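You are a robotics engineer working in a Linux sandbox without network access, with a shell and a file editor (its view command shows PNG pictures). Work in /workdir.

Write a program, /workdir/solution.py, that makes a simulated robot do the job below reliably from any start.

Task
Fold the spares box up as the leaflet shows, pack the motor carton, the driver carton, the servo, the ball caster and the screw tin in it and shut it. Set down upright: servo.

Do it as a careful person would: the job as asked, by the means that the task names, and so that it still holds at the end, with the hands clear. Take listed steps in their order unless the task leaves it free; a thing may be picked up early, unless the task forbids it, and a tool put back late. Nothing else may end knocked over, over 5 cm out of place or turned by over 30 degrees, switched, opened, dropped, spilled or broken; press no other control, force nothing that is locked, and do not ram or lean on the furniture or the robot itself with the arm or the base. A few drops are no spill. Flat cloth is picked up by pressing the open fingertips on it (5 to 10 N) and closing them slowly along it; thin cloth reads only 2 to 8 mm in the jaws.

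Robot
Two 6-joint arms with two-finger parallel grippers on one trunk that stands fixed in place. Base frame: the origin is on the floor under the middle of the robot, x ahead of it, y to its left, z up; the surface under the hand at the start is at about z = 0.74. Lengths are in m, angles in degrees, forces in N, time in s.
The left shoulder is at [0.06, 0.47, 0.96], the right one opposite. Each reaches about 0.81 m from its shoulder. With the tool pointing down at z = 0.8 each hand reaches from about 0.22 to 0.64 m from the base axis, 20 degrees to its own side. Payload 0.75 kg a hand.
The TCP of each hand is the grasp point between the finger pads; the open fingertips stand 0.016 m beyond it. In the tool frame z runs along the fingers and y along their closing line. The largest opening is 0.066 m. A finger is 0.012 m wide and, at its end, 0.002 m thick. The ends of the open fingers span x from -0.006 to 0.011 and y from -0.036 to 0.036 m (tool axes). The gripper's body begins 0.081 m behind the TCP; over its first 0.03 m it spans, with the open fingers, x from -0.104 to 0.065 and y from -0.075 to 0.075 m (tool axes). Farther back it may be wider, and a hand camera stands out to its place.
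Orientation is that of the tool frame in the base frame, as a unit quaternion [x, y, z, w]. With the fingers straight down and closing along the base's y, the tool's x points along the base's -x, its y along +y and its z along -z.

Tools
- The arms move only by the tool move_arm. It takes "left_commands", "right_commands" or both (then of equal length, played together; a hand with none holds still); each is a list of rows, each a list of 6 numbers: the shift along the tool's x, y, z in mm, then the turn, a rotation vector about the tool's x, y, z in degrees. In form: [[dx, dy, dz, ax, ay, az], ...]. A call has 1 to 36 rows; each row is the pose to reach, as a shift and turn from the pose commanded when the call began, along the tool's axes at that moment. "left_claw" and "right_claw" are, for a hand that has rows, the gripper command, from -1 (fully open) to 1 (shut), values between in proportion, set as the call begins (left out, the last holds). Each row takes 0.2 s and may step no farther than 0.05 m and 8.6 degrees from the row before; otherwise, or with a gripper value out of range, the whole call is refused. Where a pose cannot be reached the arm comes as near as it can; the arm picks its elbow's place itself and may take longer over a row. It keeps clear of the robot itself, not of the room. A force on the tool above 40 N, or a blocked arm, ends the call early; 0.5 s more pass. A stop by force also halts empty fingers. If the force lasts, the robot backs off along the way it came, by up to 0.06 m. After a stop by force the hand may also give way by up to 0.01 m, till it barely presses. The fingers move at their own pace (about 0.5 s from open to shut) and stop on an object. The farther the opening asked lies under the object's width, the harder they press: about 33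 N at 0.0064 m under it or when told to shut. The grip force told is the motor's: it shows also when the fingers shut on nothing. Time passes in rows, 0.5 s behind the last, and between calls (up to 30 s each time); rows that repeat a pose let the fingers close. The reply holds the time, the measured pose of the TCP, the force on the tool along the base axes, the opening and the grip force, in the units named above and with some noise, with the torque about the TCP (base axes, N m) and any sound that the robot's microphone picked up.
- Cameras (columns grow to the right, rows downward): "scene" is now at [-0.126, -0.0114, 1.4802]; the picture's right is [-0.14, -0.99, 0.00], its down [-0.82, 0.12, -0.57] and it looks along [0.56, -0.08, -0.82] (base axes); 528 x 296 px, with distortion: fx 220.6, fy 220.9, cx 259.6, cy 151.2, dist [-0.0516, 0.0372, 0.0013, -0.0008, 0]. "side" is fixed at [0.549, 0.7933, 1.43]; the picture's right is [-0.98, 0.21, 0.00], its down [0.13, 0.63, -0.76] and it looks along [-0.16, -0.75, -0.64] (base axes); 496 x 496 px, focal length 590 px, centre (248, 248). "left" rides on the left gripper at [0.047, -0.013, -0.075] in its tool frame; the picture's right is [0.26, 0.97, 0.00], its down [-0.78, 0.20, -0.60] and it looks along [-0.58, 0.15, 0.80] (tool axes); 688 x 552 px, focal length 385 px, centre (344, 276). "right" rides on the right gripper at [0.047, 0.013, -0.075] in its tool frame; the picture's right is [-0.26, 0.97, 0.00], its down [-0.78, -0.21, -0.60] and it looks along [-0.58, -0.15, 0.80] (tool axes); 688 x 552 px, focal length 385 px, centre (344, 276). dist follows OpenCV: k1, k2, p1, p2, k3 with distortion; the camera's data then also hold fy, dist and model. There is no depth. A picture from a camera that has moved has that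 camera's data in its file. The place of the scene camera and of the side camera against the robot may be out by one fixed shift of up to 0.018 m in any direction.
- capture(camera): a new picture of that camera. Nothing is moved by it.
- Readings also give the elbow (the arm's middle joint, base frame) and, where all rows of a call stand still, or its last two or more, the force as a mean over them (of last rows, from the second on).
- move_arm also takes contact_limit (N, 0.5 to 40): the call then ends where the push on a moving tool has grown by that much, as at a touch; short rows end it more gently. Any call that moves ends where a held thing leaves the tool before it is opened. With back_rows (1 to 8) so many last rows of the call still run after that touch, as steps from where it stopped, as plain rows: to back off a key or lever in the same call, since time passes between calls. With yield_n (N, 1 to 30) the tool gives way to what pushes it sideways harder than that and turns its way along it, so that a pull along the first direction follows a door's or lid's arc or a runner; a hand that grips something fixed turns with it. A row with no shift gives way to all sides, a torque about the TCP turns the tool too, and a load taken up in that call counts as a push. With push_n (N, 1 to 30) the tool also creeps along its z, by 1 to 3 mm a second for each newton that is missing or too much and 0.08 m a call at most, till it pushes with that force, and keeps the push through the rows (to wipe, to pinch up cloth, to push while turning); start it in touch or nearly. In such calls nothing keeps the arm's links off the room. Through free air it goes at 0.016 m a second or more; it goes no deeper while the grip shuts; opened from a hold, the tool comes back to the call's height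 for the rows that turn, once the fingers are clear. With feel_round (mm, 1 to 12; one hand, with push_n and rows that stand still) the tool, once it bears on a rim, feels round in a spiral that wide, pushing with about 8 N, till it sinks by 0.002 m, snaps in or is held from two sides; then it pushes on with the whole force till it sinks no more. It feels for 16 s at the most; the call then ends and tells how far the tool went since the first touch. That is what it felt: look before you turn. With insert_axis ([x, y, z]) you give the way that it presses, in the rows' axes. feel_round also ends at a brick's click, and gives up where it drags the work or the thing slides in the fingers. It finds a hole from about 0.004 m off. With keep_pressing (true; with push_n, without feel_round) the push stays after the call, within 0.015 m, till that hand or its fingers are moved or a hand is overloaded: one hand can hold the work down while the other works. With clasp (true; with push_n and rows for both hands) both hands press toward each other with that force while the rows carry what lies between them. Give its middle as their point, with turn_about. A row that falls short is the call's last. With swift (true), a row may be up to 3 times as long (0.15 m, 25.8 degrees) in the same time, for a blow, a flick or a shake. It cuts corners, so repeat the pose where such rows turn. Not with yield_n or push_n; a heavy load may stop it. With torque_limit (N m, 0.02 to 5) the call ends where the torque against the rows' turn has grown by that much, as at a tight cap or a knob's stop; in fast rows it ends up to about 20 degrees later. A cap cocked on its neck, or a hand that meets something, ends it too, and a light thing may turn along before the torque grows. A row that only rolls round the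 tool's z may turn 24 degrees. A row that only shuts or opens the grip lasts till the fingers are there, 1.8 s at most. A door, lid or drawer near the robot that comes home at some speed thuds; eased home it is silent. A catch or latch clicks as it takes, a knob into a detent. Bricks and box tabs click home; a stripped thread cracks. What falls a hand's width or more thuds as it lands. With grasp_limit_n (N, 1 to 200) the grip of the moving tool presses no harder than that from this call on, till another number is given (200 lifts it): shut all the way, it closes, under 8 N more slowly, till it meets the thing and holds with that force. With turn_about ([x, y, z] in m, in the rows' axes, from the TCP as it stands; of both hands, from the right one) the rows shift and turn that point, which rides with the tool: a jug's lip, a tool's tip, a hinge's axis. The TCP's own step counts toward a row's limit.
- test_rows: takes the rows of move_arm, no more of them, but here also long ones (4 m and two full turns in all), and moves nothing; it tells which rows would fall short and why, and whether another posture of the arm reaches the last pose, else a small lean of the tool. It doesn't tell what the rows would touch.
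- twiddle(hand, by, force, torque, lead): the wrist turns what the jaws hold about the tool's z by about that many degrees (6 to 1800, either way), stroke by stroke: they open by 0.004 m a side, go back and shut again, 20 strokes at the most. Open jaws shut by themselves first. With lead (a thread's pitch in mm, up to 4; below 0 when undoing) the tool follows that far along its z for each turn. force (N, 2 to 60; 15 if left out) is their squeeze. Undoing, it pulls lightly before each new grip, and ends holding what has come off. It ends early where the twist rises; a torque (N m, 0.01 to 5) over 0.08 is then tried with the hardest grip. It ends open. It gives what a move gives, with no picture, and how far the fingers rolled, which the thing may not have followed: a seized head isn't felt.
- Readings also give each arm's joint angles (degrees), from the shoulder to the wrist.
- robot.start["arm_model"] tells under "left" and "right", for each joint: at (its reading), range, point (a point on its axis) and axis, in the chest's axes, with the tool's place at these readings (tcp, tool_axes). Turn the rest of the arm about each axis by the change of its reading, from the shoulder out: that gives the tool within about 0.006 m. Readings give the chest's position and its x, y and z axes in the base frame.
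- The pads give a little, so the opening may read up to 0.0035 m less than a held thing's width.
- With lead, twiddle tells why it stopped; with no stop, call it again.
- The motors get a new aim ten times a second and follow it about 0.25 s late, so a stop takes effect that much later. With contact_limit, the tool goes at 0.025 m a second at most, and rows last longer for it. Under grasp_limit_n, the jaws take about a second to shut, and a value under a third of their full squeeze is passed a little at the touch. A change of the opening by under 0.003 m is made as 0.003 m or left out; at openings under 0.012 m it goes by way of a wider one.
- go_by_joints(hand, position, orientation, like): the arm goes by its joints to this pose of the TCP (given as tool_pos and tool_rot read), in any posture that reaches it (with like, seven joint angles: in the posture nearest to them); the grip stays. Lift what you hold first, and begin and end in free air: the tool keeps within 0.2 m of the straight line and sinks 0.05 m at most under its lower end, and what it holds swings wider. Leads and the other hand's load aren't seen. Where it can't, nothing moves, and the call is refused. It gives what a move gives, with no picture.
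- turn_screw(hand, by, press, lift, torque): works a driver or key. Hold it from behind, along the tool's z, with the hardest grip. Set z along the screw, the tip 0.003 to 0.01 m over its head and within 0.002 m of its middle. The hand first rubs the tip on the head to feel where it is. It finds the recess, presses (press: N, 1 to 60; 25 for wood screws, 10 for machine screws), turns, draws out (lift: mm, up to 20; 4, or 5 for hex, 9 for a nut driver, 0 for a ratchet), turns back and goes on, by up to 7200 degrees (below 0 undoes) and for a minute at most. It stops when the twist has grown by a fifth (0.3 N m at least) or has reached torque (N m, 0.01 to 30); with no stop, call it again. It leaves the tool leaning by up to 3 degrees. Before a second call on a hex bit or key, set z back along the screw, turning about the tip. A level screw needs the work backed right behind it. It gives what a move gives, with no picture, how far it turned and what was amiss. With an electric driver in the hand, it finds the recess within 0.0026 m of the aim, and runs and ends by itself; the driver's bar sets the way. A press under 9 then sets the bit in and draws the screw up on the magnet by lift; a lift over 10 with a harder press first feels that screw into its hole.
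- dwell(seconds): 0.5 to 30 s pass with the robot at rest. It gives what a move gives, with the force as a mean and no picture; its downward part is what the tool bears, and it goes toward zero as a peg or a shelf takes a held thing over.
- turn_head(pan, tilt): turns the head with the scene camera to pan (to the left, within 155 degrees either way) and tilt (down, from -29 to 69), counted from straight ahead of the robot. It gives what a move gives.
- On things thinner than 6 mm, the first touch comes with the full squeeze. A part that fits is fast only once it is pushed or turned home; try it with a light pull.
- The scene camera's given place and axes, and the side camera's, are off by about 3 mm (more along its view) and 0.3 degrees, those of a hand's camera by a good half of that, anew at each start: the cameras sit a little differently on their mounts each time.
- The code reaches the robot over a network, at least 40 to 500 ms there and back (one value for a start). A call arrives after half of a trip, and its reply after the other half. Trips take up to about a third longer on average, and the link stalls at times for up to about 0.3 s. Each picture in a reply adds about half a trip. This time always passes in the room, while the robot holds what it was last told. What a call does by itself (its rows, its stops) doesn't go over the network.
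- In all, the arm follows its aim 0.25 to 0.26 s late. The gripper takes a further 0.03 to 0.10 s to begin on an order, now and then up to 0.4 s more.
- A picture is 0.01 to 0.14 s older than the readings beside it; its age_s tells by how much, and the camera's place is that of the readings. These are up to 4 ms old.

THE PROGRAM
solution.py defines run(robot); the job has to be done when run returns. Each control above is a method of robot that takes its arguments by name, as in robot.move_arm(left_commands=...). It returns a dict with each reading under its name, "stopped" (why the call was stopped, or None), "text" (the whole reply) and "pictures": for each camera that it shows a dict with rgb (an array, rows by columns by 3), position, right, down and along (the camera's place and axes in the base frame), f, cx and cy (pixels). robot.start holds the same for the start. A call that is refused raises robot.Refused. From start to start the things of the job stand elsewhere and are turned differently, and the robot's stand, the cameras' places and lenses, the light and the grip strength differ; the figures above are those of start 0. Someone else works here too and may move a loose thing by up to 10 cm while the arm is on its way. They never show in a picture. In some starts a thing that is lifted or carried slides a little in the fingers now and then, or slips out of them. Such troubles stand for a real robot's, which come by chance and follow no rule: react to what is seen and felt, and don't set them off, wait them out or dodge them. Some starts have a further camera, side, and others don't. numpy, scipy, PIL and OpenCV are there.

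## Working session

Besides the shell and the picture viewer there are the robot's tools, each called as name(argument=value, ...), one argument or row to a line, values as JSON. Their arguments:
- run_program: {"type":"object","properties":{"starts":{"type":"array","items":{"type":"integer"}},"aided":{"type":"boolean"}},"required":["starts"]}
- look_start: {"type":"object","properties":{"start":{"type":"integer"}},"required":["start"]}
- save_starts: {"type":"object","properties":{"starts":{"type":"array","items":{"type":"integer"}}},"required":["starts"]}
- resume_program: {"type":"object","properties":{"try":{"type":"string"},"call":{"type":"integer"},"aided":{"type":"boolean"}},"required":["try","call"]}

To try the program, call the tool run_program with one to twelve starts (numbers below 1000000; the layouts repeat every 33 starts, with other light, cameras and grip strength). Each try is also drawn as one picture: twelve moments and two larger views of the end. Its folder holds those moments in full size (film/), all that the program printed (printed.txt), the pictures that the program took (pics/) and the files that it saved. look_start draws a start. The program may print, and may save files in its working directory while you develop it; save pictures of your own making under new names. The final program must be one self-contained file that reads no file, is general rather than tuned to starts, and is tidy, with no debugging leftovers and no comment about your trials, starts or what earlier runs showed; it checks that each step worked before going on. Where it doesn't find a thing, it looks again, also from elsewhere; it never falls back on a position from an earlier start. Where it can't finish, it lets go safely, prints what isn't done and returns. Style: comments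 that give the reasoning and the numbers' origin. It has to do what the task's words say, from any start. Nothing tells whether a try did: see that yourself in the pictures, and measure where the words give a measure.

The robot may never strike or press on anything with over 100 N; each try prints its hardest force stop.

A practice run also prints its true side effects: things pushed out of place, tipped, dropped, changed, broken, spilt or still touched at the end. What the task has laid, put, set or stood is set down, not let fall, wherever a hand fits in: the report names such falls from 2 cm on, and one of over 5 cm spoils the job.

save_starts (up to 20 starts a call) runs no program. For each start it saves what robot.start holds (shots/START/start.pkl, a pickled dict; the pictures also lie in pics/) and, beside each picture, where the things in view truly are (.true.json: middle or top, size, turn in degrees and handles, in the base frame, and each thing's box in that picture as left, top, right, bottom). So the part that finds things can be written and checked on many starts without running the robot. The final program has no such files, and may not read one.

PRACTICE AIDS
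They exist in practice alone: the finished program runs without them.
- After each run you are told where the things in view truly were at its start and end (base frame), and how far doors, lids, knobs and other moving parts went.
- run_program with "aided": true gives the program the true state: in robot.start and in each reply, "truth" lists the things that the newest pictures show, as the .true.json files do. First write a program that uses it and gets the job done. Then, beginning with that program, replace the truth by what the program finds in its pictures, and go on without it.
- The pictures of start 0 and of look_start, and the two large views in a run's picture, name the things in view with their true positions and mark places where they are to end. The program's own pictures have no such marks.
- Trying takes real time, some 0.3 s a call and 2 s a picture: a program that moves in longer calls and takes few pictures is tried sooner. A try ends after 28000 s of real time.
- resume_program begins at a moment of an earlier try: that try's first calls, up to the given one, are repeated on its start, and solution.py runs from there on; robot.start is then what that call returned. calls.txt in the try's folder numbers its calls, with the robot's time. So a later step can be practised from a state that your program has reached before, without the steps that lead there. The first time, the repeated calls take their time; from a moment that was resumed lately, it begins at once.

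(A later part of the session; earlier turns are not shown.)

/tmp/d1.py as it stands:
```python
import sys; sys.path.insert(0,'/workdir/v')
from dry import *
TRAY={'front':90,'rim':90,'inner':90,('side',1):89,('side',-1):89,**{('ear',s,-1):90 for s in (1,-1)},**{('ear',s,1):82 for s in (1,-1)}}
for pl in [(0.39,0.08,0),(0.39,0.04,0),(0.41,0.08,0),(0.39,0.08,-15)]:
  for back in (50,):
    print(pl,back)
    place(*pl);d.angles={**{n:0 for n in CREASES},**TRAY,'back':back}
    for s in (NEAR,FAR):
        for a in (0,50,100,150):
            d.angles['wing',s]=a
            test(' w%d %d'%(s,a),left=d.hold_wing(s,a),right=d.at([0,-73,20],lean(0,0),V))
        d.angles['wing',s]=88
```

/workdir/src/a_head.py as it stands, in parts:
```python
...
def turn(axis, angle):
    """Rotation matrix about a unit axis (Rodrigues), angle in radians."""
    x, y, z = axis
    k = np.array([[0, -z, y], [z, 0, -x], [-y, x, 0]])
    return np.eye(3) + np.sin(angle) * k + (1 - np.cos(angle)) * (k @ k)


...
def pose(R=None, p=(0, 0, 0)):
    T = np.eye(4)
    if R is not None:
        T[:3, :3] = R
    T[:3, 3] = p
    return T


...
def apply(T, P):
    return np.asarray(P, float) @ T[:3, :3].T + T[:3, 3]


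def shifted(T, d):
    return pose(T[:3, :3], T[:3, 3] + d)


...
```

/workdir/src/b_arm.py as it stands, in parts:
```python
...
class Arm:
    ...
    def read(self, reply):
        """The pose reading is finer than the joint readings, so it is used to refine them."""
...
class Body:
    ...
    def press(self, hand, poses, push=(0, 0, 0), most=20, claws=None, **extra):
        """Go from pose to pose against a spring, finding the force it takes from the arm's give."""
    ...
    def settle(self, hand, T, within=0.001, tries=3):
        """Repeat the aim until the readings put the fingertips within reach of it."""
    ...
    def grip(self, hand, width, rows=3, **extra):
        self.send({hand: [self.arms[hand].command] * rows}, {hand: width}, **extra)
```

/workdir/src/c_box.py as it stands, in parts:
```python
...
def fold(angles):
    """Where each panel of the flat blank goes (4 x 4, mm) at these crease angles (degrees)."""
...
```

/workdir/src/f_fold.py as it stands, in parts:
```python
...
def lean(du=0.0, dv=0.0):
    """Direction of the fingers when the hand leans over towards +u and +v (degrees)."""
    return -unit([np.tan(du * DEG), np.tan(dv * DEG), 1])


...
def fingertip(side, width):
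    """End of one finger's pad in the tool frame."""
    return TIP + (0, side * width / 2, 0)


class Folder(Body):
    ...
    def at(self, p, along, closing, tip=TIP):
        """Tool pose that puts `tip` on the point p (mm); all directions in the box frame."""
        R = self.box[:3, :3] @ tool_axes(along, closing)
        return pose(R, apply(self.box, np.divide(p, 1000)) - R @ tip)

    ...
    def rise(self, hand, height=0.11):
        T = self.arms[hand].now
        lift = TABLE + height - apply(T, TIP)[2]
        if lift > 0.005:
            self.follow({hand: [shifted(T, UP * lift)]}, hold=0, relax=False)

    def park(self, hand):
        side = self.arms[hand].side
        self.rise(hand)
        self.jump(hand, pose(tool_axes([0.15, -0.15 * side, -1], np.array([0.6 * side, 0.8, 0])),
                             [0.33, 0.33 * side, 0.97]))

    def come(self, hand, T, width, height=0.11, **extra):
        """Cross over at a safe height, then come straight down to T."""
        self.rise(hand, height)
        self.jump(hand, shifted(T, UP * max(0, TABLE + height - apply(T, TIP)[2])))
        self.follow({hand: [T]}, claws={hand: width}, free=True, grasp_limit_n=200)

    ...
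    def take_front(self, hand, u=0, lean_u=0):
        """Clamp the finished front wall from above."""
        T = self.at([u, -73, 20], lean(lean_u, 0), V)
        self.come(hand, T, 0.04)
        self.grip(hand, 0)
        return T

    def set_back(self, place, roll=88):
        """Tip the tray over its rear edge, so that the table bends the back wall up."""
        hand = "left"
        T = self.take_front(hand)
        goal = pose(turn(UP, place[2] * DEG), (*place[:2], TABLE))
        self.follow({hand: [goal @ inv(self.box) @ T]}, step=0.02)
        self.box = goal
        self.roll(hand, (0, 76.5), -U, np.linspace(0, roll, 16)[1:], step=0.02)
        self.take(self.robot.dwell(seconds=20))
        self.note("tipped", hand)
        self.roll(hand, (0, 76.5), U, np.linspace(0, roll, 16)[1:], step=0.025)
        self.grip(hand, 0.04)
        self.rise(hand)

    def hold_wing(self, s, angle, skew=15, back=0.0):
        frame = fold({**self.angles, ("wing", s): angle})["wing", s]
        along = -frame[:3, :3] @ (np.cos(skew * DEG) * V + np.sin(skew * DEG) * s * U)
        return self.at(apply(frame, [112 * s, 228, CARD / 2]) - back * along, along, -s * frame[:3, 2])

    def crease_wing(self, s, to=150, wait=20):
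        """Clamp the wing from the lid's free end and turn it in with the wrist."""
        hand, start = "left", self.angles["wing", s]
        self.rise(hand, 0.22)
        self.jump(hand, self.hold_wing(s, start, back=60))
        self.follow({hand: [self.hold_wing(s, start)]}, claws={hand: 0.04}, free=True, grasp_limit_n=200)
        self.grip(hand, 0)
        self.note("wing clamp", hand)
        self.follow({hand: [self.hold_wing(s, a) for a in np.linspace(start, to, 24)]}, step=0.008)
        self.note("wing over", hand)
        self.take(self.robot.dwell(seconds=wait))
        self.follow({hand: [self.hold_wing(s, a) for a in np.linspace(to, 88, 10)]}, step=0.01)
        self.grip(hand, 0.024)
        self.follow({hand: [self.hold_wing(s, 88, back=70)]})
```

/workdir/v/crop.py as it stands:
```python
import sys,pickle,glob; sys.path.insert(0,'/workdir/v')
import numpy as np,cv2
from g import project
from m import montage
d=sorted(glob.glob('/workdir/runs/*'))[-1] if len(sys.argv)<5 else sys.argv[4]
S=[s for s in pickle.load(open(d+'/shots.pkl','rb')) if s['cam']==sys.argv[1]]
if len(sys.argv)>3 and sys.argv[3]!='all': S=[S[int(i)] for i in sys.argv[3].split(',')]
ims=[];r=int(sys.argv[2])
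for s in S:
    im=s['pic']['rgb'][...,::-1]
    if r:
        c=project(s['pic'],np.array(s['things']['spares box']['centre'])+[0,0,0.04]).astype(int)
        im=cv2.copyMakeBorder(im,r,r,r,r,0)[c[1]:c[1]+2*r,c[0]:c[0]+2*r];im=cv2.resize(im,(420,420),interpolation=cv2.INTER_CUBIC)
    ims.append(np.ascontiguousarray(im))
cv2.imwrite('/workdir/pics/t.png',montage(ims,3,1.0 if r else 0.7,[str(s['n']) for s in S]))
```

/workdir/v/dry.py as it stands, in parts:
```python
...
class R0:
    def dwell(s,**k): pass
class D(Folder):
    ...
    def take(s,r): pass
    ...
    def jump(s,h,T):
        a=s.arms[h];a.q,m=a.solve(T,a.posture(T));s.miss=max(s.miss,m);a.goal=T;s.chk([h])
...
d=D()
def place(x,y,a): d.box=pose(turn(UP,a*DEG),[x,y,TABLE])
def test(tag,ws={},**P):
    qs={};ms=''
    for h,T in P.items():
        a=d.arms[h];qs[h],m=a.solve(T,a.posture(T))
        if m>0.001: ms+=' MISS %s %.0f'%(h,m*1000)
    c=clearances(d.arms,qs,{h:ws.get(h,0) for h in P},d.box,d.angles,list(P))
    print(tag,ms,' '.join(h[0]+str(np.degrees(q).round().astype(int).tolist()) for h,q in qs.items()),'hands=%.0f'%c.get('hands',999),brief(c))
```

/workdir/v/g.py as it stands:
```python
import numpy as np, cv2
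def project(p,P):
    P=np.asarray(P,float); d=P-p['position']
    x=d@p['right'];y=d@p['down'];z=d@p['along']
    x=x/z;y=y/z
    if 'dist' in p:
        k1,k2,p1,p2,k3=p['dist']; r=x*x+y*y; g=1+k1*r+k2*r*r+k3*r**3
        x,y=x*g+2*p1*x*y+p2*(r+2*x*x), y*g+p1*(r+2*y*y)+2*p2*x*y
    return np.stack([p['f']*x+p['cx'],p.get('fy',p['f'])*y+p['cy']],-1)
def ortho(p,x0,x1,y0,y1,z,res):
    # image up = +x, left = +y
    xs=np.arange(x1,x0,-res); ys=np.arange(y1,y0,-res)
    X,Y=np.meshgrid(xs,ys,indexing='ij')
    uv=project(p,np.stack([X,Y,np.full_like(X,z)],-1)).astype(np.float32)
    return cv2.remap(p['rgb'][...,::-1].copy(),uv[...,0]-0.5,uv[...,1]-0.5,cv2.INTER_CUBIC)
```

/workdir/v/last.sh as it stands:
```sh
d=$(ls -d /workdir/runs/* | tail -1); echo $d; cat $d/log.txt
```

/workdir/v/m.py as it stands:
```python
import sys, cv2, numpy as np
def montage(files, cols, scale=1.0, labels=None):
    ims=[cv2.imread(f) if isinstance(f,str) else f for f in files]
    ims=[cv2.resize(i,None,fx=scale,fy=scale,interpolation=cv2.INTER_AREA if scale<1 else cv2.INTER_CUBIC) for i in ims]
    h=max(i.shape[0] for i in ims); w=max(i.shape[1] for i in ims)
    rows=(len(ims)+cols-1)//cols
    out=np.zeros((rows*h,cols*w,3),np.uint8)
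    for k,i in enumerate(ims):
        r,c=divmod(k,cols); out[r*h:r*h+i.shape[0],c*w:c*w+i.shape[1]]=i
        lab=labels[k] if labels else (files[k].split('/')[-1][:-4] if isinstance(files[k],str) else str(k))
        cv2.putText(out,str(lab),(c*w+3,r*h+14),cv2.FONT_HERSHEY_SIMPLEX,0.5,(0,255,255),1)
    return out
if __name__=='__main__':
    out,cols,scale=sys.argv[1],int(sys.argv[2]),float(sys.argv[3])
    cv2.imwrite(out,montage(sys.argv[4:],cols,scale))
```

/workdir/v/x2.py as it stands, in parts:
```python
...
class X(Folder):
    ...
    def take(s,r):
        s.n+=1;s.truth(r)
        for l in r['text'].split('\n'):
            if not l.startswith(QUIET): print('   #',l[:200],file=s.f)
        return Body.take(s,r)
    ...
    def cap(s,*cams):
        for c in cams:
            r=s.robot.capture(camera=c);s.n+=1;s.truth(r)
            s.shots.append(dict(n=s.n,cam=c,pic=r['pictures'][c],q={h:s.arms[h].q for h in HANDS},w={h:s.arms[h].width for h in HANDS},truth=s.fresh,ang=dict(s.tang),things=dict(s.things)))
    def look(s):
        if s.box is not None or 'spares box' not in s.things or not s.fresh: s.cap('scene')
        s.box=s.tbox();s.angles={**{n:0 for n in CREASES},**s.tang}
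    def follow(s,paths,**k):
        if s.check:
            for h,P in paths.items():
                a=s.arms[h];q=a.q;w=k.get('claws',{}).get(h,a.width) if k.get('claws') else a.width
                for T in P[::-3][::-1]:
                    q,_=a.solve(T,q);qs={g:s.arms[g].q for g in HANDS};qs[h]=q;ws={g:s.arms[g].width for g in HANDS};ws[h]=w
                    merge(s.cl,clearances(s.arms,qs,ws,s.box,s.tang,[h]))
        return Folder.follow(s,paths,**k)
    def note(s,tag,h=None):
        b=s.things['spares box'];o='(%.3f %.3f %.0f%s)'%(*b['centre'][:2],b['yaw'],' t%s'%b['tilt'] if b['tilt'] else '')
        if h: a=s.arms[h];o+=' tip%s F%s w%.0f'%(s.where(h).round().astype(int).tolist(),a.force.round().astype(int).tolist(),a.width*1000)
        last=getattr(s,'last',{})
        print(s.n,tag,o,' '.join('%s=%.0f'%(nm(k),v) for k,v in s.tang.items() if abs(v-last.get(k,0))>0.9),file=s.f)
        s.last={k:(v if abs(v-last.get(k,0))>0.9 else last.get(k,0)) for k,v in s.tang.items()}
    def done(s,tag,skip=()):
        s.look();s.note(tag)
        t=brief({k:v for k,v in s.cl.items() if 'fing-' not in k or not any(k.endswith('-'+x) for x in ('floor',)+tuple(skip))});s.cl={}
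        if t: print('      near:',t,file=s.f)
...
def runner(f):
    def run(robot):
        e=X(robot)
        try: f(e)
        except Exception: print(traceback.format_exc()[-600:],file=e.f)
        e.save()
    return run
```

```bash
cd /workdir && python3 - <<'EOF'
s=open('src/f_fold.py').read()
s=s.replace("def hold_wing(self, s, angle, skew=15, back=0.0)","def hold_wing(self, s, angle, skew=25, back=0.0)")
s=s.replace("[112 * s, 228, CARD / 2]) - back * along, along, -s * frame[:3, 2])","[114 * s, 230, CARD / 2]) - back * along, along, s * frame[:3, 2])")
open('src/f_fold.py','w').write(s)
EOF
sed -i 's/for pl in .*/for pl in [(0.38,0.06,0),(0.38,0.06,12),(0.38,0.06,25)]:/; s/for back in (50,)/for back in (52,)/' /tmp/d1.py; python3 /tmp/d1.py | sed 's/r:fing.*//'
```

```text
(0.38, 0.06, 0) 52
 w-1 0  l[44, -12, 157, 149, 11, -94] r[55, 55, 56, 0, 69, 55] hands=183 l:wristdeg=11 l:fing-nW=0 r:limdeg=15 
 w-1 50  l[49, -8, 138, -1, 26, 105] r[55, 55, 56, 0, 69, 55] hands=163 l:fing-nW=0 r:limdeg=15 
 w-1 100  l[39, 3, 121, 17, 52, 128] r[55, 55, 56, 0, 69, 55] hands=146 l:fing-nW=0 r:limdeg=15 
 w-1 150  l[26, 14, 113, 34, 67, 151] r[55, 55, 56, 0, 69, 55] hands=152 l:fing-lid=0 l:body-flap=0 l:fing-flap=0 l:fing-nW=0 r:limdeg=15 
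 w1 0  MISS left 4 l[13, 45, 67, 40, 90, 175] r[55, 55, 56, 0, 69, 55] hands=179 l:limdeg=0 l:fing-fW=0 r:limdeg=15 
 w1 50  l[21, 37, 70, 23, 82, 141] r[55, 55, 56, 0, 69, 55] hands=158 l:fing-fW=0 r:limdeg=15 
 w1 100  l[28, 22, 94, 12, 55, 103] r[55, 55, 56, 0, 69, 55] hands=144 l:fing-fW=0 r:limdeg=15 
 w1 150  l[28, 11, 118, 28, 22, 42] r[55, 55, 56, 0, 69, 55] hands=151 l:fing-lid=0 l:body-flap=0 l:fing-flap=0 l:fing-fW=0 r:limdeg=15 
(0.38, 0.06, 12) 52
 w-1 0  l[69, -10, 155, -108, 20, -169] r[53, 58, 50, 0, 72, 41] hands=183 l:limdeg=6 l:fing-nW=0 r:limdeg=12 
 w-1 50  l[62, -7, 137, -21, 30, 146] r[53, 58, 50, 0, 72, 41] hands=163 l:fing-nW=0 r:limdeg=12 
 w-1 100  l[47, 1, 125, 15, 47, 148] r[53, 58, 50, 0, 72, 41] hands=146 l:fing-nW=0 r:limdeg=12 
 w-1 150  l[31, 7, 123, 40, 57, 160] r[53, 58, 50, 0, 72, 41] hands=152 l:limdeg=15 l:fing-lid=0 l:body-flap=0 l:fing-flap=0 l:fing-nW=0 r:limdeg=12 
 w1 0  l[10, 32, 91, 44, 76, 175] r[53, 58, 50, 0, 72, 41] hands=179 l:limdeg=0 l:fing-fW=0 r:limdeg=12 
 w1 50  l[20, 27, 89, 25, 70, 147] r[53, 58, 50, 0, 72, 41] hands=158 l:fing-fW=0 r:limdeg=12 
 w1 100  l[30, 15, 105, 9, 49, 118] r[53, 58, 50, 0, 72, 41] hands=144 l:fing-fW=0 r:limdeg=12 
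 w1 150  l[33, 5, 127, 3, 16, 80] r[53, 58, 50, 0, 72, 41] hands=151 l:fing-lid=0 l:body-flap=0 l:fing-flap=0 l:fing-fW=0 r:limdeg=12 
(0.38, 0.06, 25) 52
 w-1 0  l[86, -1, 145, -78, 37, -174] r[53, 63, 40, 0, 77, 28] hands=183 l:limdeg=1 l:fing-nW=0 r:limdeg=7 
 w-1 50  MISS left 2 l[74, -1, 130, -30, 39, 175] r[53, 63, 40, 0, 77, 28] hands=163 l:limdeg=0 l:fing-nW=0 r:limdeg=7 
 w-1 100  l[56, 0, 125, 9, 43, 173] r[53, 63, 40, 0, 77, 28] hands=146 l:limdeg=2 l:fing-nW=0 r:limdeg=7 
 w-1 150  l[39, 2, 131, 46, 44, 173] r[53, 63, 40, 0, 77, 28] hands=152 l:limdeg=2 l:fing-lid=0 l:body-flap=0 l:fing-flap=0 l:fing-nW=0 r:limdeg=7 
 w1 0  l[9, 21, 112, 52, 63, 174] r[53, 63, 40, 0, 77, 28] hands=179 l:limdeg=1 l:fing-fW=0 r:limdeg=7 
 w1 50  l[21, 16, 106, 28, 59, 155] r[53, 63, 40, 0, 77, 28] hands=158 l:fing-fW=0 r:limdeg=7 
 w1 100  l[34, 8, 115, 5, 44, 137] r[53, 63, 40, 0, 77, 28] hands=144 l:fing-fW=0 r:limdeg=7 
 w1 150  l[43, 0, 133, -35, 19, 136] r[53, 63, 40, 0, 77, 28] hands=151 l:fing-lid=0 l:body-flap=0 l:fing-flap=0 l:fing-fW=0 r:limdeg=7 
```

```bash
cd /workdir && sed -i 's/for pl in .*/for pl in [(0.38,0.06,-15),(0.38,0.06,-25),(0.42,0.04,-20)]:/; s/for a in (0,50,100,150)/for a in ((0,25,50,100,150) if s<0 else (20,150))/' /tmp/d1.py; python3 /tmp/d1.py | sed 's/r:fing.*//'
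```

```text
(0.38, 0.06, -15) 52
 w-1 0  l[20, -3, 148, 87, 31, -63] r[56, 53, 60, 0, 67, 71] hands=183 l:fing-nW=0 
 w-1 25  l[30, -6, 143, 54, 22, 0] r[56, 53, 60, 0, 67, 71] hands=175 l:fing-nW=0 
 w-1 50  l[34, -4, 134, 23, 31, 57] r[56, 53, 60, 0, 67, 71] hands=163 l:fing-nW=0 
 w-1 100  l[32, 10, 112, 16, 59, 107] r[56, 53, 60, 0, 67, 71] hands=146 l:fing-nW=0 
 w-1 150  l[24, 24, 98, 27, 79, 141] r[56, 53, 60, 0, 67, 71] hands=152 l:fing-lid=0 l:body-flap=0 l:fing-flap=0 l:fing-nW=0 
 w1 20  MISS left 54 l[20, 65, 24, 30, 112, 163] r[56, 53, 60, 0, 67, 71] hands=170 l:leaf=1 l:limdeg=5 l:fing-lid=1 l:fing-fW=0 
 w1 150  l[24, 20, 104, 35, 35, 21] r[56, 53, 60, 0, 67, 71] hands=151 l:fing-lid=0 l:body-flap=0 l:fing-flap=0 l:fing-fW=0 
(0.38, 0.06, -25) 52
 w-1 0  l[13, 5, 137, 72, 42, -62] r[58, 52, 62, 0, 66, 82] hands=183 l:fing-nW=0 
 w-1 25  l[21, 0, 135, 53, 34, -14] r[58, 52, 62, 0, 66, 82] hands=175 l:fing-nW=0 
 w-1 50  l[27, 2, 127, 28, 38, 37] r[58, 52, 62, 0, 66, 82] hands=163 l:fing-nW=0 
 w-1 100  l[30, 15, 104, 15, 65, 96] r[58, 52, 62, 0, 66, 82] hands=146 l:fing-nW=0 
 w-1 150  l[24, 31, 85, 23, 88, 136] r[58, 52, 62, 0, 66, 82] hands=152 l:fing-lid=0 l:body-flap=0 l:fing-flap=0 l:fing-nW=0 
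 w1 20  MISS left 65 l[23, 70, 6, 27, 123, 158] r[58, 52, 62, 0, 66, 82] hands=164 l:limdeg=0 l:elbowdeg=4 l:fing-flap=1 
 w1 150  l[24, 27, 92, 35, 44, 13] r[58, 52, 62, 0, 66, 82] hands=151 l:fing-lid=0 l:body-flap=0 l:fing-flap=0 l:fing-fW=0 
(0.42, 0.04, -20) 52
 w-1 0  l[18, 7, 134, 76, 36, -57] r[52, 54, 58, 0, 68, 72] hands=183 l:fing-nW=0 
 w-1 25  l[25, 4, 130, 51, 29, -4] r[52, 54, 58, 0, 68, 72] hands=175 l:fing-nW=0 
 w-1 50  l[30, 6, 121, 25, 36, 47] r[52, 54, 58, 0, 68, 72] hands=163 l:fing-nW=0 
 w-1 100  l[30, 20, 97, 15, 66, 102] r[52, 54, 58, 0, 68, 72] hands=146 l:fing-nW=0 
 w-1 150  l[24, 35, 78, 25, 89, 141] r[52, 54, 58, 0, 68, 72] hands=152 l:fing-lid=0 l:body-flap=0 l:fing-flap=0 l:fing-nW=0 
 w1 20  MISS left 87 l[22, 70, 2, 28, 122, 162] r[52, 54, 58, 0, 68, 72] hands=171 l:limdeg=0 l:elbowdeg=0 
 w1 150  l[24, 31, 85, 32, 44, 22] r[52, 54, 58, 0, 68, 72] hands=151 l:fing-lid=0 l:body-flap=0 l:fing-flap=0 l:fing-fW=0 
```

```bash
cd /workdir && python3 - <<'EOF'
s=open('src/f_fold.py').read()
s=s.replace('''        T = self.take_front(hand)
        goal = pose(turn(UP, place[2] * DEG), (*place[:2], TABLE))
        self.follow({hand: [goal @ inv(self.box) @ T]}, step=0.02)
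        self.box = goal
''','''        self.take_front(hand)
        self.carry(hand, place)
''')
s=s.replace('''    def set_back(self''','''    def carry(self, hand, place):
        """Slide the box, which that hand holds, to a place (x, y, turn) and keep it down there."""
        goal = pose(turn(UP, place[2] * DEG), (*place[:2], TABLE))
        T = goal @ inv(self.box) @ self.arms[hand].goal
        self.follow({hand: [T]}, step=0.02)
        self.settle(hand, T)
        self.box = goal

    def set_back(self''')
s=s.replace('''hand, start = "left", self.angles["wing", s]
''','''hand, start = "left", max(self.angles["wing", s], 15 * s)
''')
open('src/f_fold.py','w').write(s)
EOF
cat > solution.py <<'EOF'
import sys; sys.path.insert(0,'/workdir/v')
from x2 import *
CH=('front','rim','inner')
def job(e):
    e.look();e.note('start');e.park('right');e.set_back((0.38,0.06,0));e.done('back',CH);e.cap('side')
    e.park('left');e.take_front('right');e.carry('right',(0.38,0.06,-20));e.done('carried',CH)
    e.crease_wing(NEAR);e.done('nW',CH);e.cap('side')
    e.park('left');e.carry('right',(0.38,0.06,6));e.done('carried',CH)
    e.crease_wing(FAR);e.done('fW',CH);e.cap('side')
    e.park('left');e.grip('right',0.04);e.rise('right');e.done('free');e.cap('side')
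run=runner(job)
EOF
```

```text
(no output)
```

resume_program(
  try="038_start15",
  call=288,
  aided=true,
)

```text
start 15: the program ran to its end; ended at 873 s after 57 calls; force stops 0; side effects: none; picture: runs/039_start15/film.png
truly, at the start (base frame, m): spares box middle [0.398, 0.004, 0.741], turned 11.0 degrees; motor carton middle [0.591, -0.226, 0.755], turned -20.0 degrees; spares box inside top [0.398, 0.006, 0.743], turned 11.0 degrees; driver carton middle [0.447, -0.222, 0.749], turned -128.0 degrees; servo middle [0.388, -0.228, 0.755], turned -94.0 degrees; ball caster middle [0.555, -0.151, 0.751], turned -4.0 degrees; screw tin middle [0.309, -0.207, 0.75], turned -152.0 degrees; spares box back wall middle [0.38, 0.102, 0.741], turned to -0.0 degrees (shut 90.0, open 0.0); spares box left side middle [0.286, -0.017, 0.741], turned to 0.0 degrees (shut 90.0, open 0.0); spares box left back ear middle [0.268, 0.08, 0.741], turned to 0.0 degrees (shut 90.0, open 0.0); spares box front wall middle [0.417, -0.093, 0.741], turned to -0.0 degrees (shut 90.0, open 0.0); spares box right side middle [0.511, 0.026, 0.741], turned to 0.0 degrees (shut 90.0, open 0.0); spares box left front ear middle [0.305, -0.117, 0.741], turned to -0.0 degrees (shut 90.0, open 0.0); spares box lid middle [0.363, 0.194, 0.741], turned to 0.0 degrees (shut 90.0, open 0.0); spares box right back ear middle [0.492, 0.123, 0.741], turned to 0.0 degrees (shut 90.0, open 0.0); spares box wall top middle [0.422, -0.119, 0.741], turned to -0.0 degrees (shut 90.0, open 0.0)
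truly, at the end (base frame, m): spares box middle [0.379, 0.06, 0.741], turned 6.0 degrees; motor carton middle [0.591, -0.226, 0.755], turned -20.0 degrees; spares box inside top [0.379, 0.062, 0.743], turned 6.0 degrees; driver carton middle [0.447, -0.222, 0.749], turned -128.0 degrees; servo middle [0.388, -0.228, 0.755], turned -94.0 degrees; ball caster middle [0.555, -0.151, 0.751], turned -4.0 degrees; screw tin middle [0.309, -0.207, 0.75], turned -152.0 degrees; spares box wall top middle [0.387, -0.013, 0.787], turned to 78.6 degrees (shut 90.0, open 0.0); spares box inner wall middle [0.386, -0.009, 0.766], turned to 100.3 degrees (shut 90.0, open 0.0); spares box front wall middle [0.387, -0.016, 0.764], turned to 89.5 degrees (shut 90.0, open 0.0); spares box lid flap middle [0.354, 0.304, 0.86], turned to -5.4 degrees (shut 90.0, open 0.0); spares box right side middle [0.471, 0.07, 0.764], turned to 88.7 degrees (shut 90.0, open 0.0); spares box left side middle [0.288, 0.051, 0.764], turned to 88.7 degrees (shut 90.0, open 0.0); spares box lid middle [0.362, 0.23, 0.81], turned to -2.3 degrees (shut 90.0, open 0.0); spares box left lid wing middle [0.275, 0.214, 0.826], turned to 87.4 degrees (shut 90.0, open 0.0); spares box right back ear middle [0.438, 0.142, 0.764], turned to 84.1 degrees (shut 90.0, open 0.0)
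truly, parts that move: spares box back wall turns from 90 (shut) to 0 (open) degrees: -0 at the start, -0.1 to 82 on the way, 37.4 at the end; spares box left side turns from 90 (shut) to 0 (open) degrees: 0 at the start, 0 to 89.9 on the way, 88.7 at the end; spares box left back ear turns from 90 (shut) to 0 (open) degrees: 0 at the start, 0 to 88.9 on the way, 84.2 at the end; spares box front wall turns from 90 (shut) to 0 (open) degrees: -0 at the start, -0 to 91.4 on the way, 89.5 at the end; spares box right side turns from 90 (shut) to 0 (open) degrees: 0 at the start, 0 to 90 on the way, 88.7 at the end; spares box left front ear turns from 90 (shut) to 0 (open) degrees: -0 at the start, -0 to 108.1 on the way, 89.6 at the end; spares box lid turns from 90 (shut) to 0 (open) degrees: 0 at the start, -7.1 to 0 on the way, -2.3 at the end; spares box right back ear turns from 90 (shut) to 0 (open) degrees: 0 at the start, 0 to 88.9 on the way, 84.1 at the end
```

```bash
cd /workdir && sh v/last.sh; python3 v/crop.py side 150
```

```text
/workdir/runs/039_start15
   # taken
1 start (0.393 0.082 1) rim=76 nS=88 inner=103 front=90 nBE=85 nFE=90 fFE=90 fS=88 fBE=80
   # heard: click, click
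10 tipped (0.379 0.140 0 t83) tip[2, 91, 154] F[-1, 1, 2] w9 rim=79 inner=102 front=90 nBE=89 back=82 fBE=89
14 back (0.377 0.060 0) front=90 nBE=84 back=37 fBE=84
      near: l:limdeg=10 l:body-lid=0 l:fing-lid=0 l:body-flap=0 l:fing-flap=0 l:body-fW=2
24 carried (0.381 0.061 -20) 
      near: r:limdeg=14 r:fing-nFE=0
28 wing clamp (0.381 0.061 -20) tip[-114, 201, 94] F[-4, -1, 0] w2 
29 wing over (0.382 0.060 -20) tip[-63, 194, 103] F[1, 1, -1] w2 flap=-16 lid=-2 nW=146
34 nW (0.382 0.060 -20) flap=-5 lid=-1 nW=88
      near: l:fing-lid=0 l:body-flap=0 l:fing-flap=0 l:fing-nW=0
41 carried (0.379 0.061 6) back=36
      near: r:limdeg=13 r:fing-fFE=0
45 wing clamp (0.379 0.061 6) tip[113, 199, 94] F[-2, 0, 0] w2 fW=14
46 wing over (0.378 0.061 6 t1) tip[66, 198, 100] F[-1, 3, -3] w3 flap=-14 lid=-7 fW=142
51 fW (0.379 0.060 6 t1) flap=-5 lid=-2 fW=86
      near: l:fing-lid=0 l:body-flap=1 l:fing-flap=0 l:fing-fW=0
56 free (0.379 0.060 6) inner=100 back=37
```

View /workdir/pics/t.png

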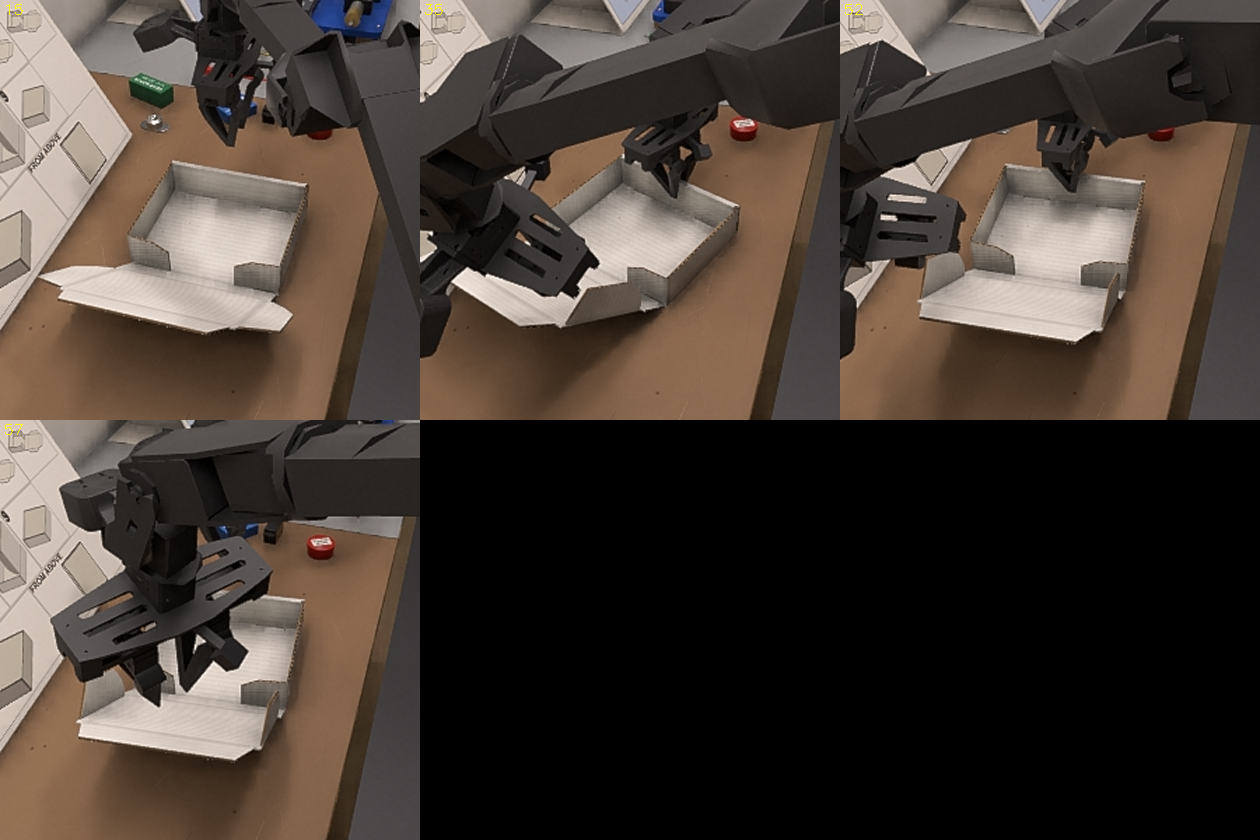

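```bash
cd /workdir && tail -62 runs/039_start15/calls.txt | tr '\n' ';' | cut -c1-1800; cat runs/039_start15/printed.txt | tail -5
```

```text
284 710.1 s capture;285 712.0 s move_arm;286 713.5 s move_arm;287 713.8 s capture;288 714.1 s capture;289 714.5 s capture;290 717.2 s go_by_joints;291 719.7 s go_by_joints;292 721.7 s move_arm;293 723.2 s move_arm;294 724.9 s move_arm;295 726.3 s move_arm;296 727.7 s move_arm;297 732.0 s move_arm;298 752.8 s dwell;299 757.0 s move_arm;300 758.6 s move_arm;301 759.9 s move_arm;302 760.2 s capture;303 760.5 s capture;304 763.3 s go_by_joints;305 765.7 s go_by_joints;306 767.7 s move_arm;307 769.2 s move_arm;308 771.0 s move_arm;309 772.4 s move_arm;310 773.8 s move_arm;311 775.2 s move_arm;312 775.4 s capture;313 776.5 s move_arm;314 778.8 s go_by_joints;315 780.6 s move_arm;316 782.1 s move_arm;317 788.3 s move_arm;318 809.0 s dwell;319 812.5 s move_arm;320 814.0 s move_arm;321 815.8 s move_arm;322 816.0 s capture;323 816.4 s capture;324 818.5 s go_by_joints;325 820.5 s move_arm;326 821.9 s move_arm;327 823.3 s move_arm;328 824.9 s move_arm;329 825.1 s capture;330 826.2 s move_arm;331 829.2 s go_by_joints;332 831.0 s move_arm;333 832.5 s move_arm;334 838.6 s move_arm;335 859.4 s dwell;336 862.6 s move_arm;337 864.2 s move_arm;338 866.0 s move_arm;339 866.2 s capture;340 866.5 s capture;341 869.0 s go_by_joints;342 870.6 s move_arm;343 871.9 s move_arm;344 872.2 s capture;345 872.5 s capture;
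```

```bash
cd /workdir && sed -i "s/print('   #',l\[:200\],file=s.f)/print('   #',s.n,l[:200],file=s.f)/" v/x2.py && cat >> src/f_fold.py <<'EOF'

    def hold_flap(self, back, angle, off=0.0):
        frame = fold({"back": back, "flap": angle})["flap"]
        return self.at(apply(frame, [0, 285 + off, CARD / 2]), -frame[:3, 1], -frame[:3, 2])

    def crease_flap(self, to=142):
        """Clamp the flap from its free edge and turn it over the lid."""
        hand, back = "left", self.angles["back"] + 0.75 * self.angles["lid"]
        self.rise(hand, 0.22)
        self.jump(hand, self.hold_flap(back, 10, 60))
        self.follow({hand: [self.hold_flap(back, 10)]}, claws={hand: 0.04}, free=True, grasp_limit_n=200)
        self.grip(hand, 0)
        self.note("flap clamp", hand)
        self.follow({hand: [self.hold_flap(np.interp(a, [10, 90], [back, 20]), a) for a in np.linspace(10, to, 24)]}, step=0.02)
        self.note("flap over", hand)
        self.take(self.robot.dwell(seconds=20))
        self.follow({hand: [self.hold_flap(np.interp(a, [84, to], [back, 20]), a) for a in np.linspace(to, 84, 10)]}, step=0.02)
        self.grip(hand, 0.024)
        self.follow({hand: [self.hold_flap(back, 84, 60)]})

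    def behind_lid(self, back, lid, off=0.0):
        frame = fold({"back": back, "lid": lid})["lid"]
        pitch = np.interp(back + lid, [35, 90, 180], [0, 42, 65]) * DEG
        return self.at(apply(frame, [0, 232, -off]), [0, -np.cos(pitch), -np.sin(pitch)], U)

    def astride(self, width, back=0.0):
        along = lean(0, -45)
        return self.at(np.array([-10, -62.5, 42]) - back * along, along, V, fingertip(1, width))

    def shut(self):
        start = self.angles["back"] + 0.75 * self.angles["lid"]
        self.come("right", self.astride(0.03), 0.03)
        self.follow({"right": [self.astride(0.023)]}, claws={"right": 0}, hold=5, grasp_limit_n=6)
        self.note("astride", "right")
        self.rise("left", 0.2)
        T = self.behind_lid(start, 0, 12)
        self.jump("left", shifted(T, -T[:3, 2] * 0.06 + UP * 0.02))
        self.follow({"left": [T]}, claws={"left": 0.05})
        self.follow({"left": [self.behind_lid(b, np.interp(b, [start, start + 25], [0, 15])) for b in np.linspace(start, 89, 10)]}, step=0.015)
        self.note("up", "left")
        for lid in (30, 40, 50, 60, 68, 74, 80):
            self.follow({"left": [self.behind_lid(90, a) for a in (lid - 4, lid)]}, step=0.008, onward=True)
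            self.note("lid %d" % lid, "left")
        self.cap("side")
        self.grip("right", 0.027)
        self.follow({"right": [self.astride(0.027, 60)]}, step=0.01)
        self.note("out", "right")
        self.press("left", [self.behind_lid(90, a) for a in (84, 88, 90, 91, 91)], (0, 0, -2), most=10)
        self.cap("side")
        self.rise("left")
EOF
cat > /tmp/d3.py <<'EOF'
import sys; sys.path.insert(0,'/workdir/v')
from dry import *
TRAY={'front':90,'rim':90,'inner':90,('side',1):89,('side',-1):89,**{('ear',s,-1):90 for s in (1,-1)},**{('ear',s,1):82 for s in (1,-1)},('wing',1):87,('wing',-1):87}
for pl in [(0.38,0.06,6),(0.38,0.06,-10)]:
    print(pl)
    place(*pl);d.angles={**{n:0 for n in CREASES},**TRAY}
    for b,a in ((35,10),(30,40),(20,90),(20,120),(20,142)):
        d.angles.update(back=b,flap=a);test(' flap %d'%a,left=d.hold_flap(b,a))
    for b,l in ((35,0),(60,15),(90,15),(90,45),(90,75),(90,90)):
        d.angles.update(back=b,lid=l,flap=83);test(' lid %d %d'%(b,l),dict(left=.05,right=.023),left=d.behind_lid(b,l),right=d.astride(0.023))
EOF
python3 /tmp/d3.py
```

```text
(0.38, 0.06, 6)
 flap 10  l[3, 7, 134, 63, 52, -38] hands=999 l:fing-flap=0
 flap 40  l[17, 4, 127, 27, 44, 4] hands=999 l:fing-flap=0
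 flap 90  l[38, 20, 110, -16, 65, 52] hands=999 l:fing-flap=0
 flap 120  l[47, 39, 92, -28, 92, 63] hands=999 l:fing-flap=0
 flap 142  l[50, 55, 78, -35, 111, 64] hands=999 l:limdeg=15 l:body-back=9 l:body-lid=5 l:fing-flap=0 l:body-nBE=12 l:body-fBE=7
 lid 35 0  MISS left 2 l[-2, 44, 131, 94, 90, -175] r[42, 43, 93, 71, 37, -21] hands=269 l:limdeg=0 l:fing-lid=0 l:fing-flap=0 r:fing-front=1 r:fing-rim=1 r:fing-inner=1
 lid 60 15  l[19, 13, 130, 89, 51, -136] r[42, 43, 93, 71, 37, -21] hands=203 l:fing-lid=0 l:fing-flap=4 r:fing-front=1 r:fing-rim=1 r:fing-inner=1
 lid 90 15  l[36, 14, 114, 62, 36, -95] r[42, 43, 93, 71, 37, -21] hands=122 l:fing-lid=0 r:fing-front=1 r:fing-rim=1 r:fing-inner=1
 lid 90 45  l[43, 23, 101, 44, 34, -73] r[42, 43, 93, 71, 37, -21] hands=74 l:fing-lid=0 r:fing-front=1 r:fing-rim=1 r:fing-inner=1
 lid 90 75  l[47, 33, 91, 30, 35, -58] r[42, 43, 93, 71, 37, -21] hands=37 l:fing-lid=0 r:fing-front=1 r:fing-rim=1 r:fing-inner=1 r:fing-flap=0
 lid 90 90  l[49, 38, 87, 24, 36, -53] r[42, 43, 93, 71, 37, -21] hands=22 l:fing-lid=0 r:fing-front=1 r:fing-rim=1 r:fing-inner=1 r:fing-lid=0 r:fing-flap=0
(0.38, 0.06, -10)
 flap 10  l[3, 22, 109, 50, 66, -36] hands=999 l:fing-flap=0
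 flap 40  l[14, 17, 108, 24, 56, -10] hands=999 l:fing-flap=0
 flap 90  l[34, 26, 100, -20, 64, 35] hands=999 l:fing-flap=0
 flap 120  l[45, 42, 87, -39, 87, 50] hands=999 l:fing-flap=0
 flap 142  l[49, 56, 76, -49, 104, 54] hands=999 l:limdeg=14 l:body-back=9 l:body-lid=5 l:fing-flap=0 l:body-nBE=12 l:body-fBE=7
 lid 35 0  l[-1, 50, 105, 80, 94, -156] r[48, 38, 104, 95, 22, -29] hands=269 l:fing-lid=0 l:fing-flap=1 r:fing-front=1 r:fing-rim=1 r:fing-inner=1
 lid 60 15  l[15, 24, 111, 70, 66, -129] r[48, 38, 104, 95, 22, -29] hands=203 l:fing-lid=0 l:fing-flap=4 r:fing-front=1 r:fing-rim=1 r:fing-inner=1
 lid 90 15  l[31, 21, 102, 55, 52, -102] r[48, 38, 104, 95, 22, -29] hands=122 l:fing-lid=0 r:fing-front=1 r:fing-rim=1 r:fing-inner=1
 lid 90 45  l[40, 27, 94, 44, 48, -87] r[48, 38, 104, 95, 22, -29] hands=74 l:fing-lid=0 r:fing-front=1 r:fing-rim=1 r:fing-inner=1
 lid 90 75  l[46, 36, 87, 34, 45, -76] r[48, 38, 104, 95, 22, -29] hands=37 l:fing-lid=0 r:fing-front=1 r:fing-rim=1 r:fing-inner=1 r:fing-flap=0
 lid 90 90  l[47, 40, 84, 29, 44, -71] r[48, 38, 104, 95, 22, -29] hands=22 l:fing-lid=0 r:fing-front=1 r:fing-rim=1 r:fing-inner=1 r:fing-lid=0 r:fing-flap=0
```

```bash
cd /workdir && cat > solution.py <<'EOF'
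import sys; sys.path.insert(0,'/workdir/v')
from x2 import *
CH=('front','rim','inner')
def job(e):
    e.look();e.note('start');e.take_front('right');e.carry('right',(0.38,0.06,-6));e.grip('right',0.04);e.park('right');e.look()
    e.crease_flap();e.park('left');e.done('flap',CH);e.cap('side')
    e.shut();e.done('shut',CH);e.park('right');e.park('left');e.take(e.robot.dwell(seconds=20));e.done('end');e.cap('side')
run=runner(job)
EOF
```

```text
(no output)
```

resume_program(
  try="039_start15",
  call=345,
  aided=true,
)

```text
start 15: the program ran to its end; ended at 1003 s after 54 calls; force stops 6, the hardest at 51 N; side effects: none; picture: runs/040_start15/film.png
truly, at the start (base frame, m): spares box middle [0.398, 0.004, 0.741], turned 11.0 degrees; motor carton middle [0.591, -0.226, 0.755], turned -20.0 degrees; spares box inside top [0.398, 0.006, 0.743], turned 11.0 degrees; driver carton middle [0.447, -0.222, 0.749], turned -128.0 degrees; servo middle [0.388, -0.228, 0.755], turned -94.0 degrees; ball caster middle [0.555, -0.151, 0.751], turned -4.0 degrees; screw tin middle [0.309, -0.207, 0.75], turned -152.0 degrees; spares box back wall middle [0.38, 0.102, 0.741], turned to -0.0 degrees (shut 90.0, open 0.0); spares box left side middle [0.286, -0.017, 0.741], turned to 0.0 degrees (shut 90.0, open 0.0); spares box left back ear middle [0.268, 0.08, 0.741], turned to 0.0 degrees (shut 90.0, open 0.0); spares box front wall middle [0.417, -0.093, 0.741], turned to -0.0 degrees (shut 90.0, open 0.0); spares box right side middle [0.511, 0.026, 0.741], turned to 0.0 degrees (shut 90.0, open 0.0); spares box left front ear middle [0.305, -0.117, 0.741], turned to -0.0 degrees (shut 90.0, open 0.0); spares box lid middle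 [0.363, 0.194, 0.741], turned to 0.0 degrees (shut 90.0, open 0.0); spares box right back ear middle [0.492, 0.123, 0.741], turned to 0.0 degrees (shut 90.0, open 0.0); spares box wall top middle [0.422, -0.119, 0.741], turned to -0.0 degrees (shut 90.0, open 0.0)
truly, at the end (base frame, m): spares box middle [0.394, -0.144, 0.741], turned -2.0 degrees; motor carton middle [0.591, -0.226, 0.755], turned -20.0 degrees; spares box inside top [0.395, -0.142, 0.743], turned -2.0 degrees; driver carton middle [0.447, -0.259, 0.749], turned -130.0 degrees; servo middle [0.39, -0.25, 0.755], turned -92.0 degrees; ball caster middle [0.555, -0.151, 0.751], turned -4.0 degrees; screw tin middle [0.307, -0.24, 0.75], turned -155.0 degrees; spares box wall top middle [0.391, -0.218, 0.787], turned to 79.6 degrees (shut 90.0, open 0.0); red plug middle [0.281, -0.33, 0.746], turned -90.0 degrees; orange plug middle [0.281, -0.375, 0.746], turned -90.0 degrees; spares box left front ear middle [0.328, -0.215, 0.765], turned to 89.6 degrees (shut 90.0, open 0.0); red lead middle [0.405, -0.332, 0.743]; spares box front wall middle [0.391, -0.221, 0.764], turned to 89.4 degrees (shut 90.0, open 0.0); spares box inner wall middle [0.392, -0.214, 0.766], turned to 99.4 degrees (shut 90.0, open 0.0); orange lead middle [0.405, -0.377, 0.743]; yellow plug middle [0.281, -0.42, 0.746], turned -90.0 degrees
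truly, parts that move: spares box back wall turns from 90 (shut) to 0 (open) degrees: -0 at the start, -0.1 to 91.6 on the way, 74.8 at the end; spares box left side turns from 90 (shut) to 0 (open) degrees: 0 at the start, 0 to 88.8 on the way, 88.6 at the end; spares box left back ear turns from 90 (shut) to 0 (open) degrees: 0 at the start, 0 to 88.9 on the way, 84 at the end; spares box front wall turns from 90 (shut) to 0 (open) degrees: -0 at the start, -0 to 90.5 on the way, 89.4 at the end; spares box right side turns from 90 (shut) to 0 (open) degrees: 0 at the start, 0 to 88.7 on the way, 88.6 at the end; spares box left front ear turns from 90 (shut) to 0 (open) degrees: -0 at the start, -0 to 90 on the way, 89.6 at the end; spares box lid turns from 90 (shut) to 0 (open) degrees: 0 at the start, -7.1 to 56 on the way, 38.3 at the end; spares box right back ear turns from 90 (shut) to 0 (open) degrees: 0 at the start, 0 to 88.9 on the way, 88.2 at the end
stopped: stopped in row 5 (left hand): the force on the tool passed its limit at 40 N (the readings are from after the stop); the commanded pose is now the measured one
stopped: stopped in row 3 (left hand): the force on the tool passed its limit at 51 N (the readings are from after the stop); the commanded pose is now the measured one
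stopped: stopped in row 3 (left hand): the force on the tool passed its limit at 40 N (the readings are from after the stop); the commanded pose is now the measured one
stopped: stopped in row 9 (left hand): the force on the tool passed its limit at 40 N (the readings are from after the stop); the commanded pose is now the measured one
stopped: stopped in row 10 (left hand): the force on the tool passed its limit at 40 N (the readings are from after the stop); the commanded pose is now the measured one
```

```bash
cd /workdir && sh v/last.sh; python3 v/crop.py side 120
```

```text
/workdir/runs/040_start15
   # 0 taken
1 start (0.379 0.060 6) rim=79 inner=100 front=90 flap=-5 nFE=90 fS=89 nS=89 lid=-2 nW=87
   # 12 stopped (left hand): the force on the tool passed its limit at 40 N (the readings are from after the stop); the commanded pose is now the measured one
   # 13 stopped in row 5 (left hand): the force on the tool passed its limit at 40 N (the readings are from after the stop); the commanded pose is now the measured one
14 flap clamp (0.380 0.060 -6) tip[-8, 278, 47] F[-2, 0, 3] w0 fBE=84 nBE=84 fW=86 back=37
   # 15 stopped in row 3 (left hand): the force on the tool passed its limit at 51 N (the readings are from after the stop); the commanded pose is now the measured one
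15 flap over (0.380 0.060 -6) tip[0, 281, 54] F[1, 2, 4] w0 
23 flap (0.374 -0.044 -4) flap=-4
      near: r:limdeg=13 l:table=-63 l:leaf=-3 l:limdeg=10 l:body-back=2 l:body-lid=0 l:fing-lid=0 l:body-flap=0 l:fing-flap=0 l:body-nBE=13 l:body-fBE=8 l:body-fW=6
27 astride (0.374 -0.039 -4 t4) tip[-9, -69, 35] F[2, 1, 1] w19 
30 up (0.374 -0.035 -3 t15) tip[1, 54, 153] F[-1, 2, 0] w50 lid=6 back=89
31 lid 30 (0.375 -0.035 -4 t18) tip[1, 24, 144] F[0, 1, 2] w50 lid=24 back=91
32 lid 40 (0.375 -0.034 -4 t20) tip[1, 9, 133] F[0, 2, 1] w50 lid=39
33 lid 50 (0.379 -0.038 -4 t22) tip[6, -2, 126] F[-3, 12, 6] w50 flap=-16 lid=47
34 lid 60 (0.384 -0.044 -5 t21) tip[12, -10, 124] F[-12, 28, 12] w51 flap=-26 lid=48 back=92
   # 35 stopped in row 3 (left hand): the force on the tool passed its limit at 40 N (the readings are from after the stop); the commanded pose is now the measured one
35 lid 68 (0.389 -0.049 -6 t19) tip[18, -12, 122] F[10, -10, 5] w50 rim=80 flap=-22
   # 36 stopped in row 9 (left hand): the force on the tool passed its limit at 40 N (the readings are from after the stop); the commanded pose is now the measured one
36 lid 74 (0.393 -0.055 -6 t20) tip[23, -23, 124] F[1, -1, 4] w50 flap=-24
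   # 37 stopped in row 10 (left hand): the force on the tool passed its limit at 40 N (the readings are from after the stop); the commanded pose is now the measured one
37 lid 80 (0.396 -0.060 -6 t19) tip[27, -29, 124] F[0, 1, 3] w50 flap=-26 lid=50
40 out (0.392 -0.112 0) tip[-8, -113, 80] F[2, 1, -3] w27 flap=-11 lid=38
41   press [ 1. -4. -9.] [ 8. -3. 22.] (0.390 -0.113 0) tip[9, -36, 82] F[-6, 12, 9] w50 flap=-15 lid=53 back=91
42   press [ 1. -4. -9.] [ 9. -5. 28.] (0.391 -0.114 0) tip[9, -38, 80] F[-10, 21, 18] w50 flap=-25 lid=55
43   press [ 1. -4. -9.] [ 9. -6. 31.] (0.391 -0.114 0) tip[10, -39, 80] F[6, -2, 24] w50 flap=-27
44   press [ 1. -4. -9.] [ 9. -6. 33.] (0.391 -0.114 0) tip[10, -39, 79] F[-8, 20, 20] w50 flap=-29
45   press [ 1. -4. -9.] [ 9. -6. 33.] (0.391 -0.114 0) tip[10, -39, 79] F[-2, 9, 22] w50 lid=56
48 shut (0.392 -0.143 -2 t6) flap=-13 lid=38 back=75
      near: l:limdeg=13 l:body-lid=0 l:fing-lid=0 l:body-flap=0 l:fing-flap=0 l:body-nW=8 l:body-fW=8
53 end (0.394 -0.144 -2) fBE=88
```

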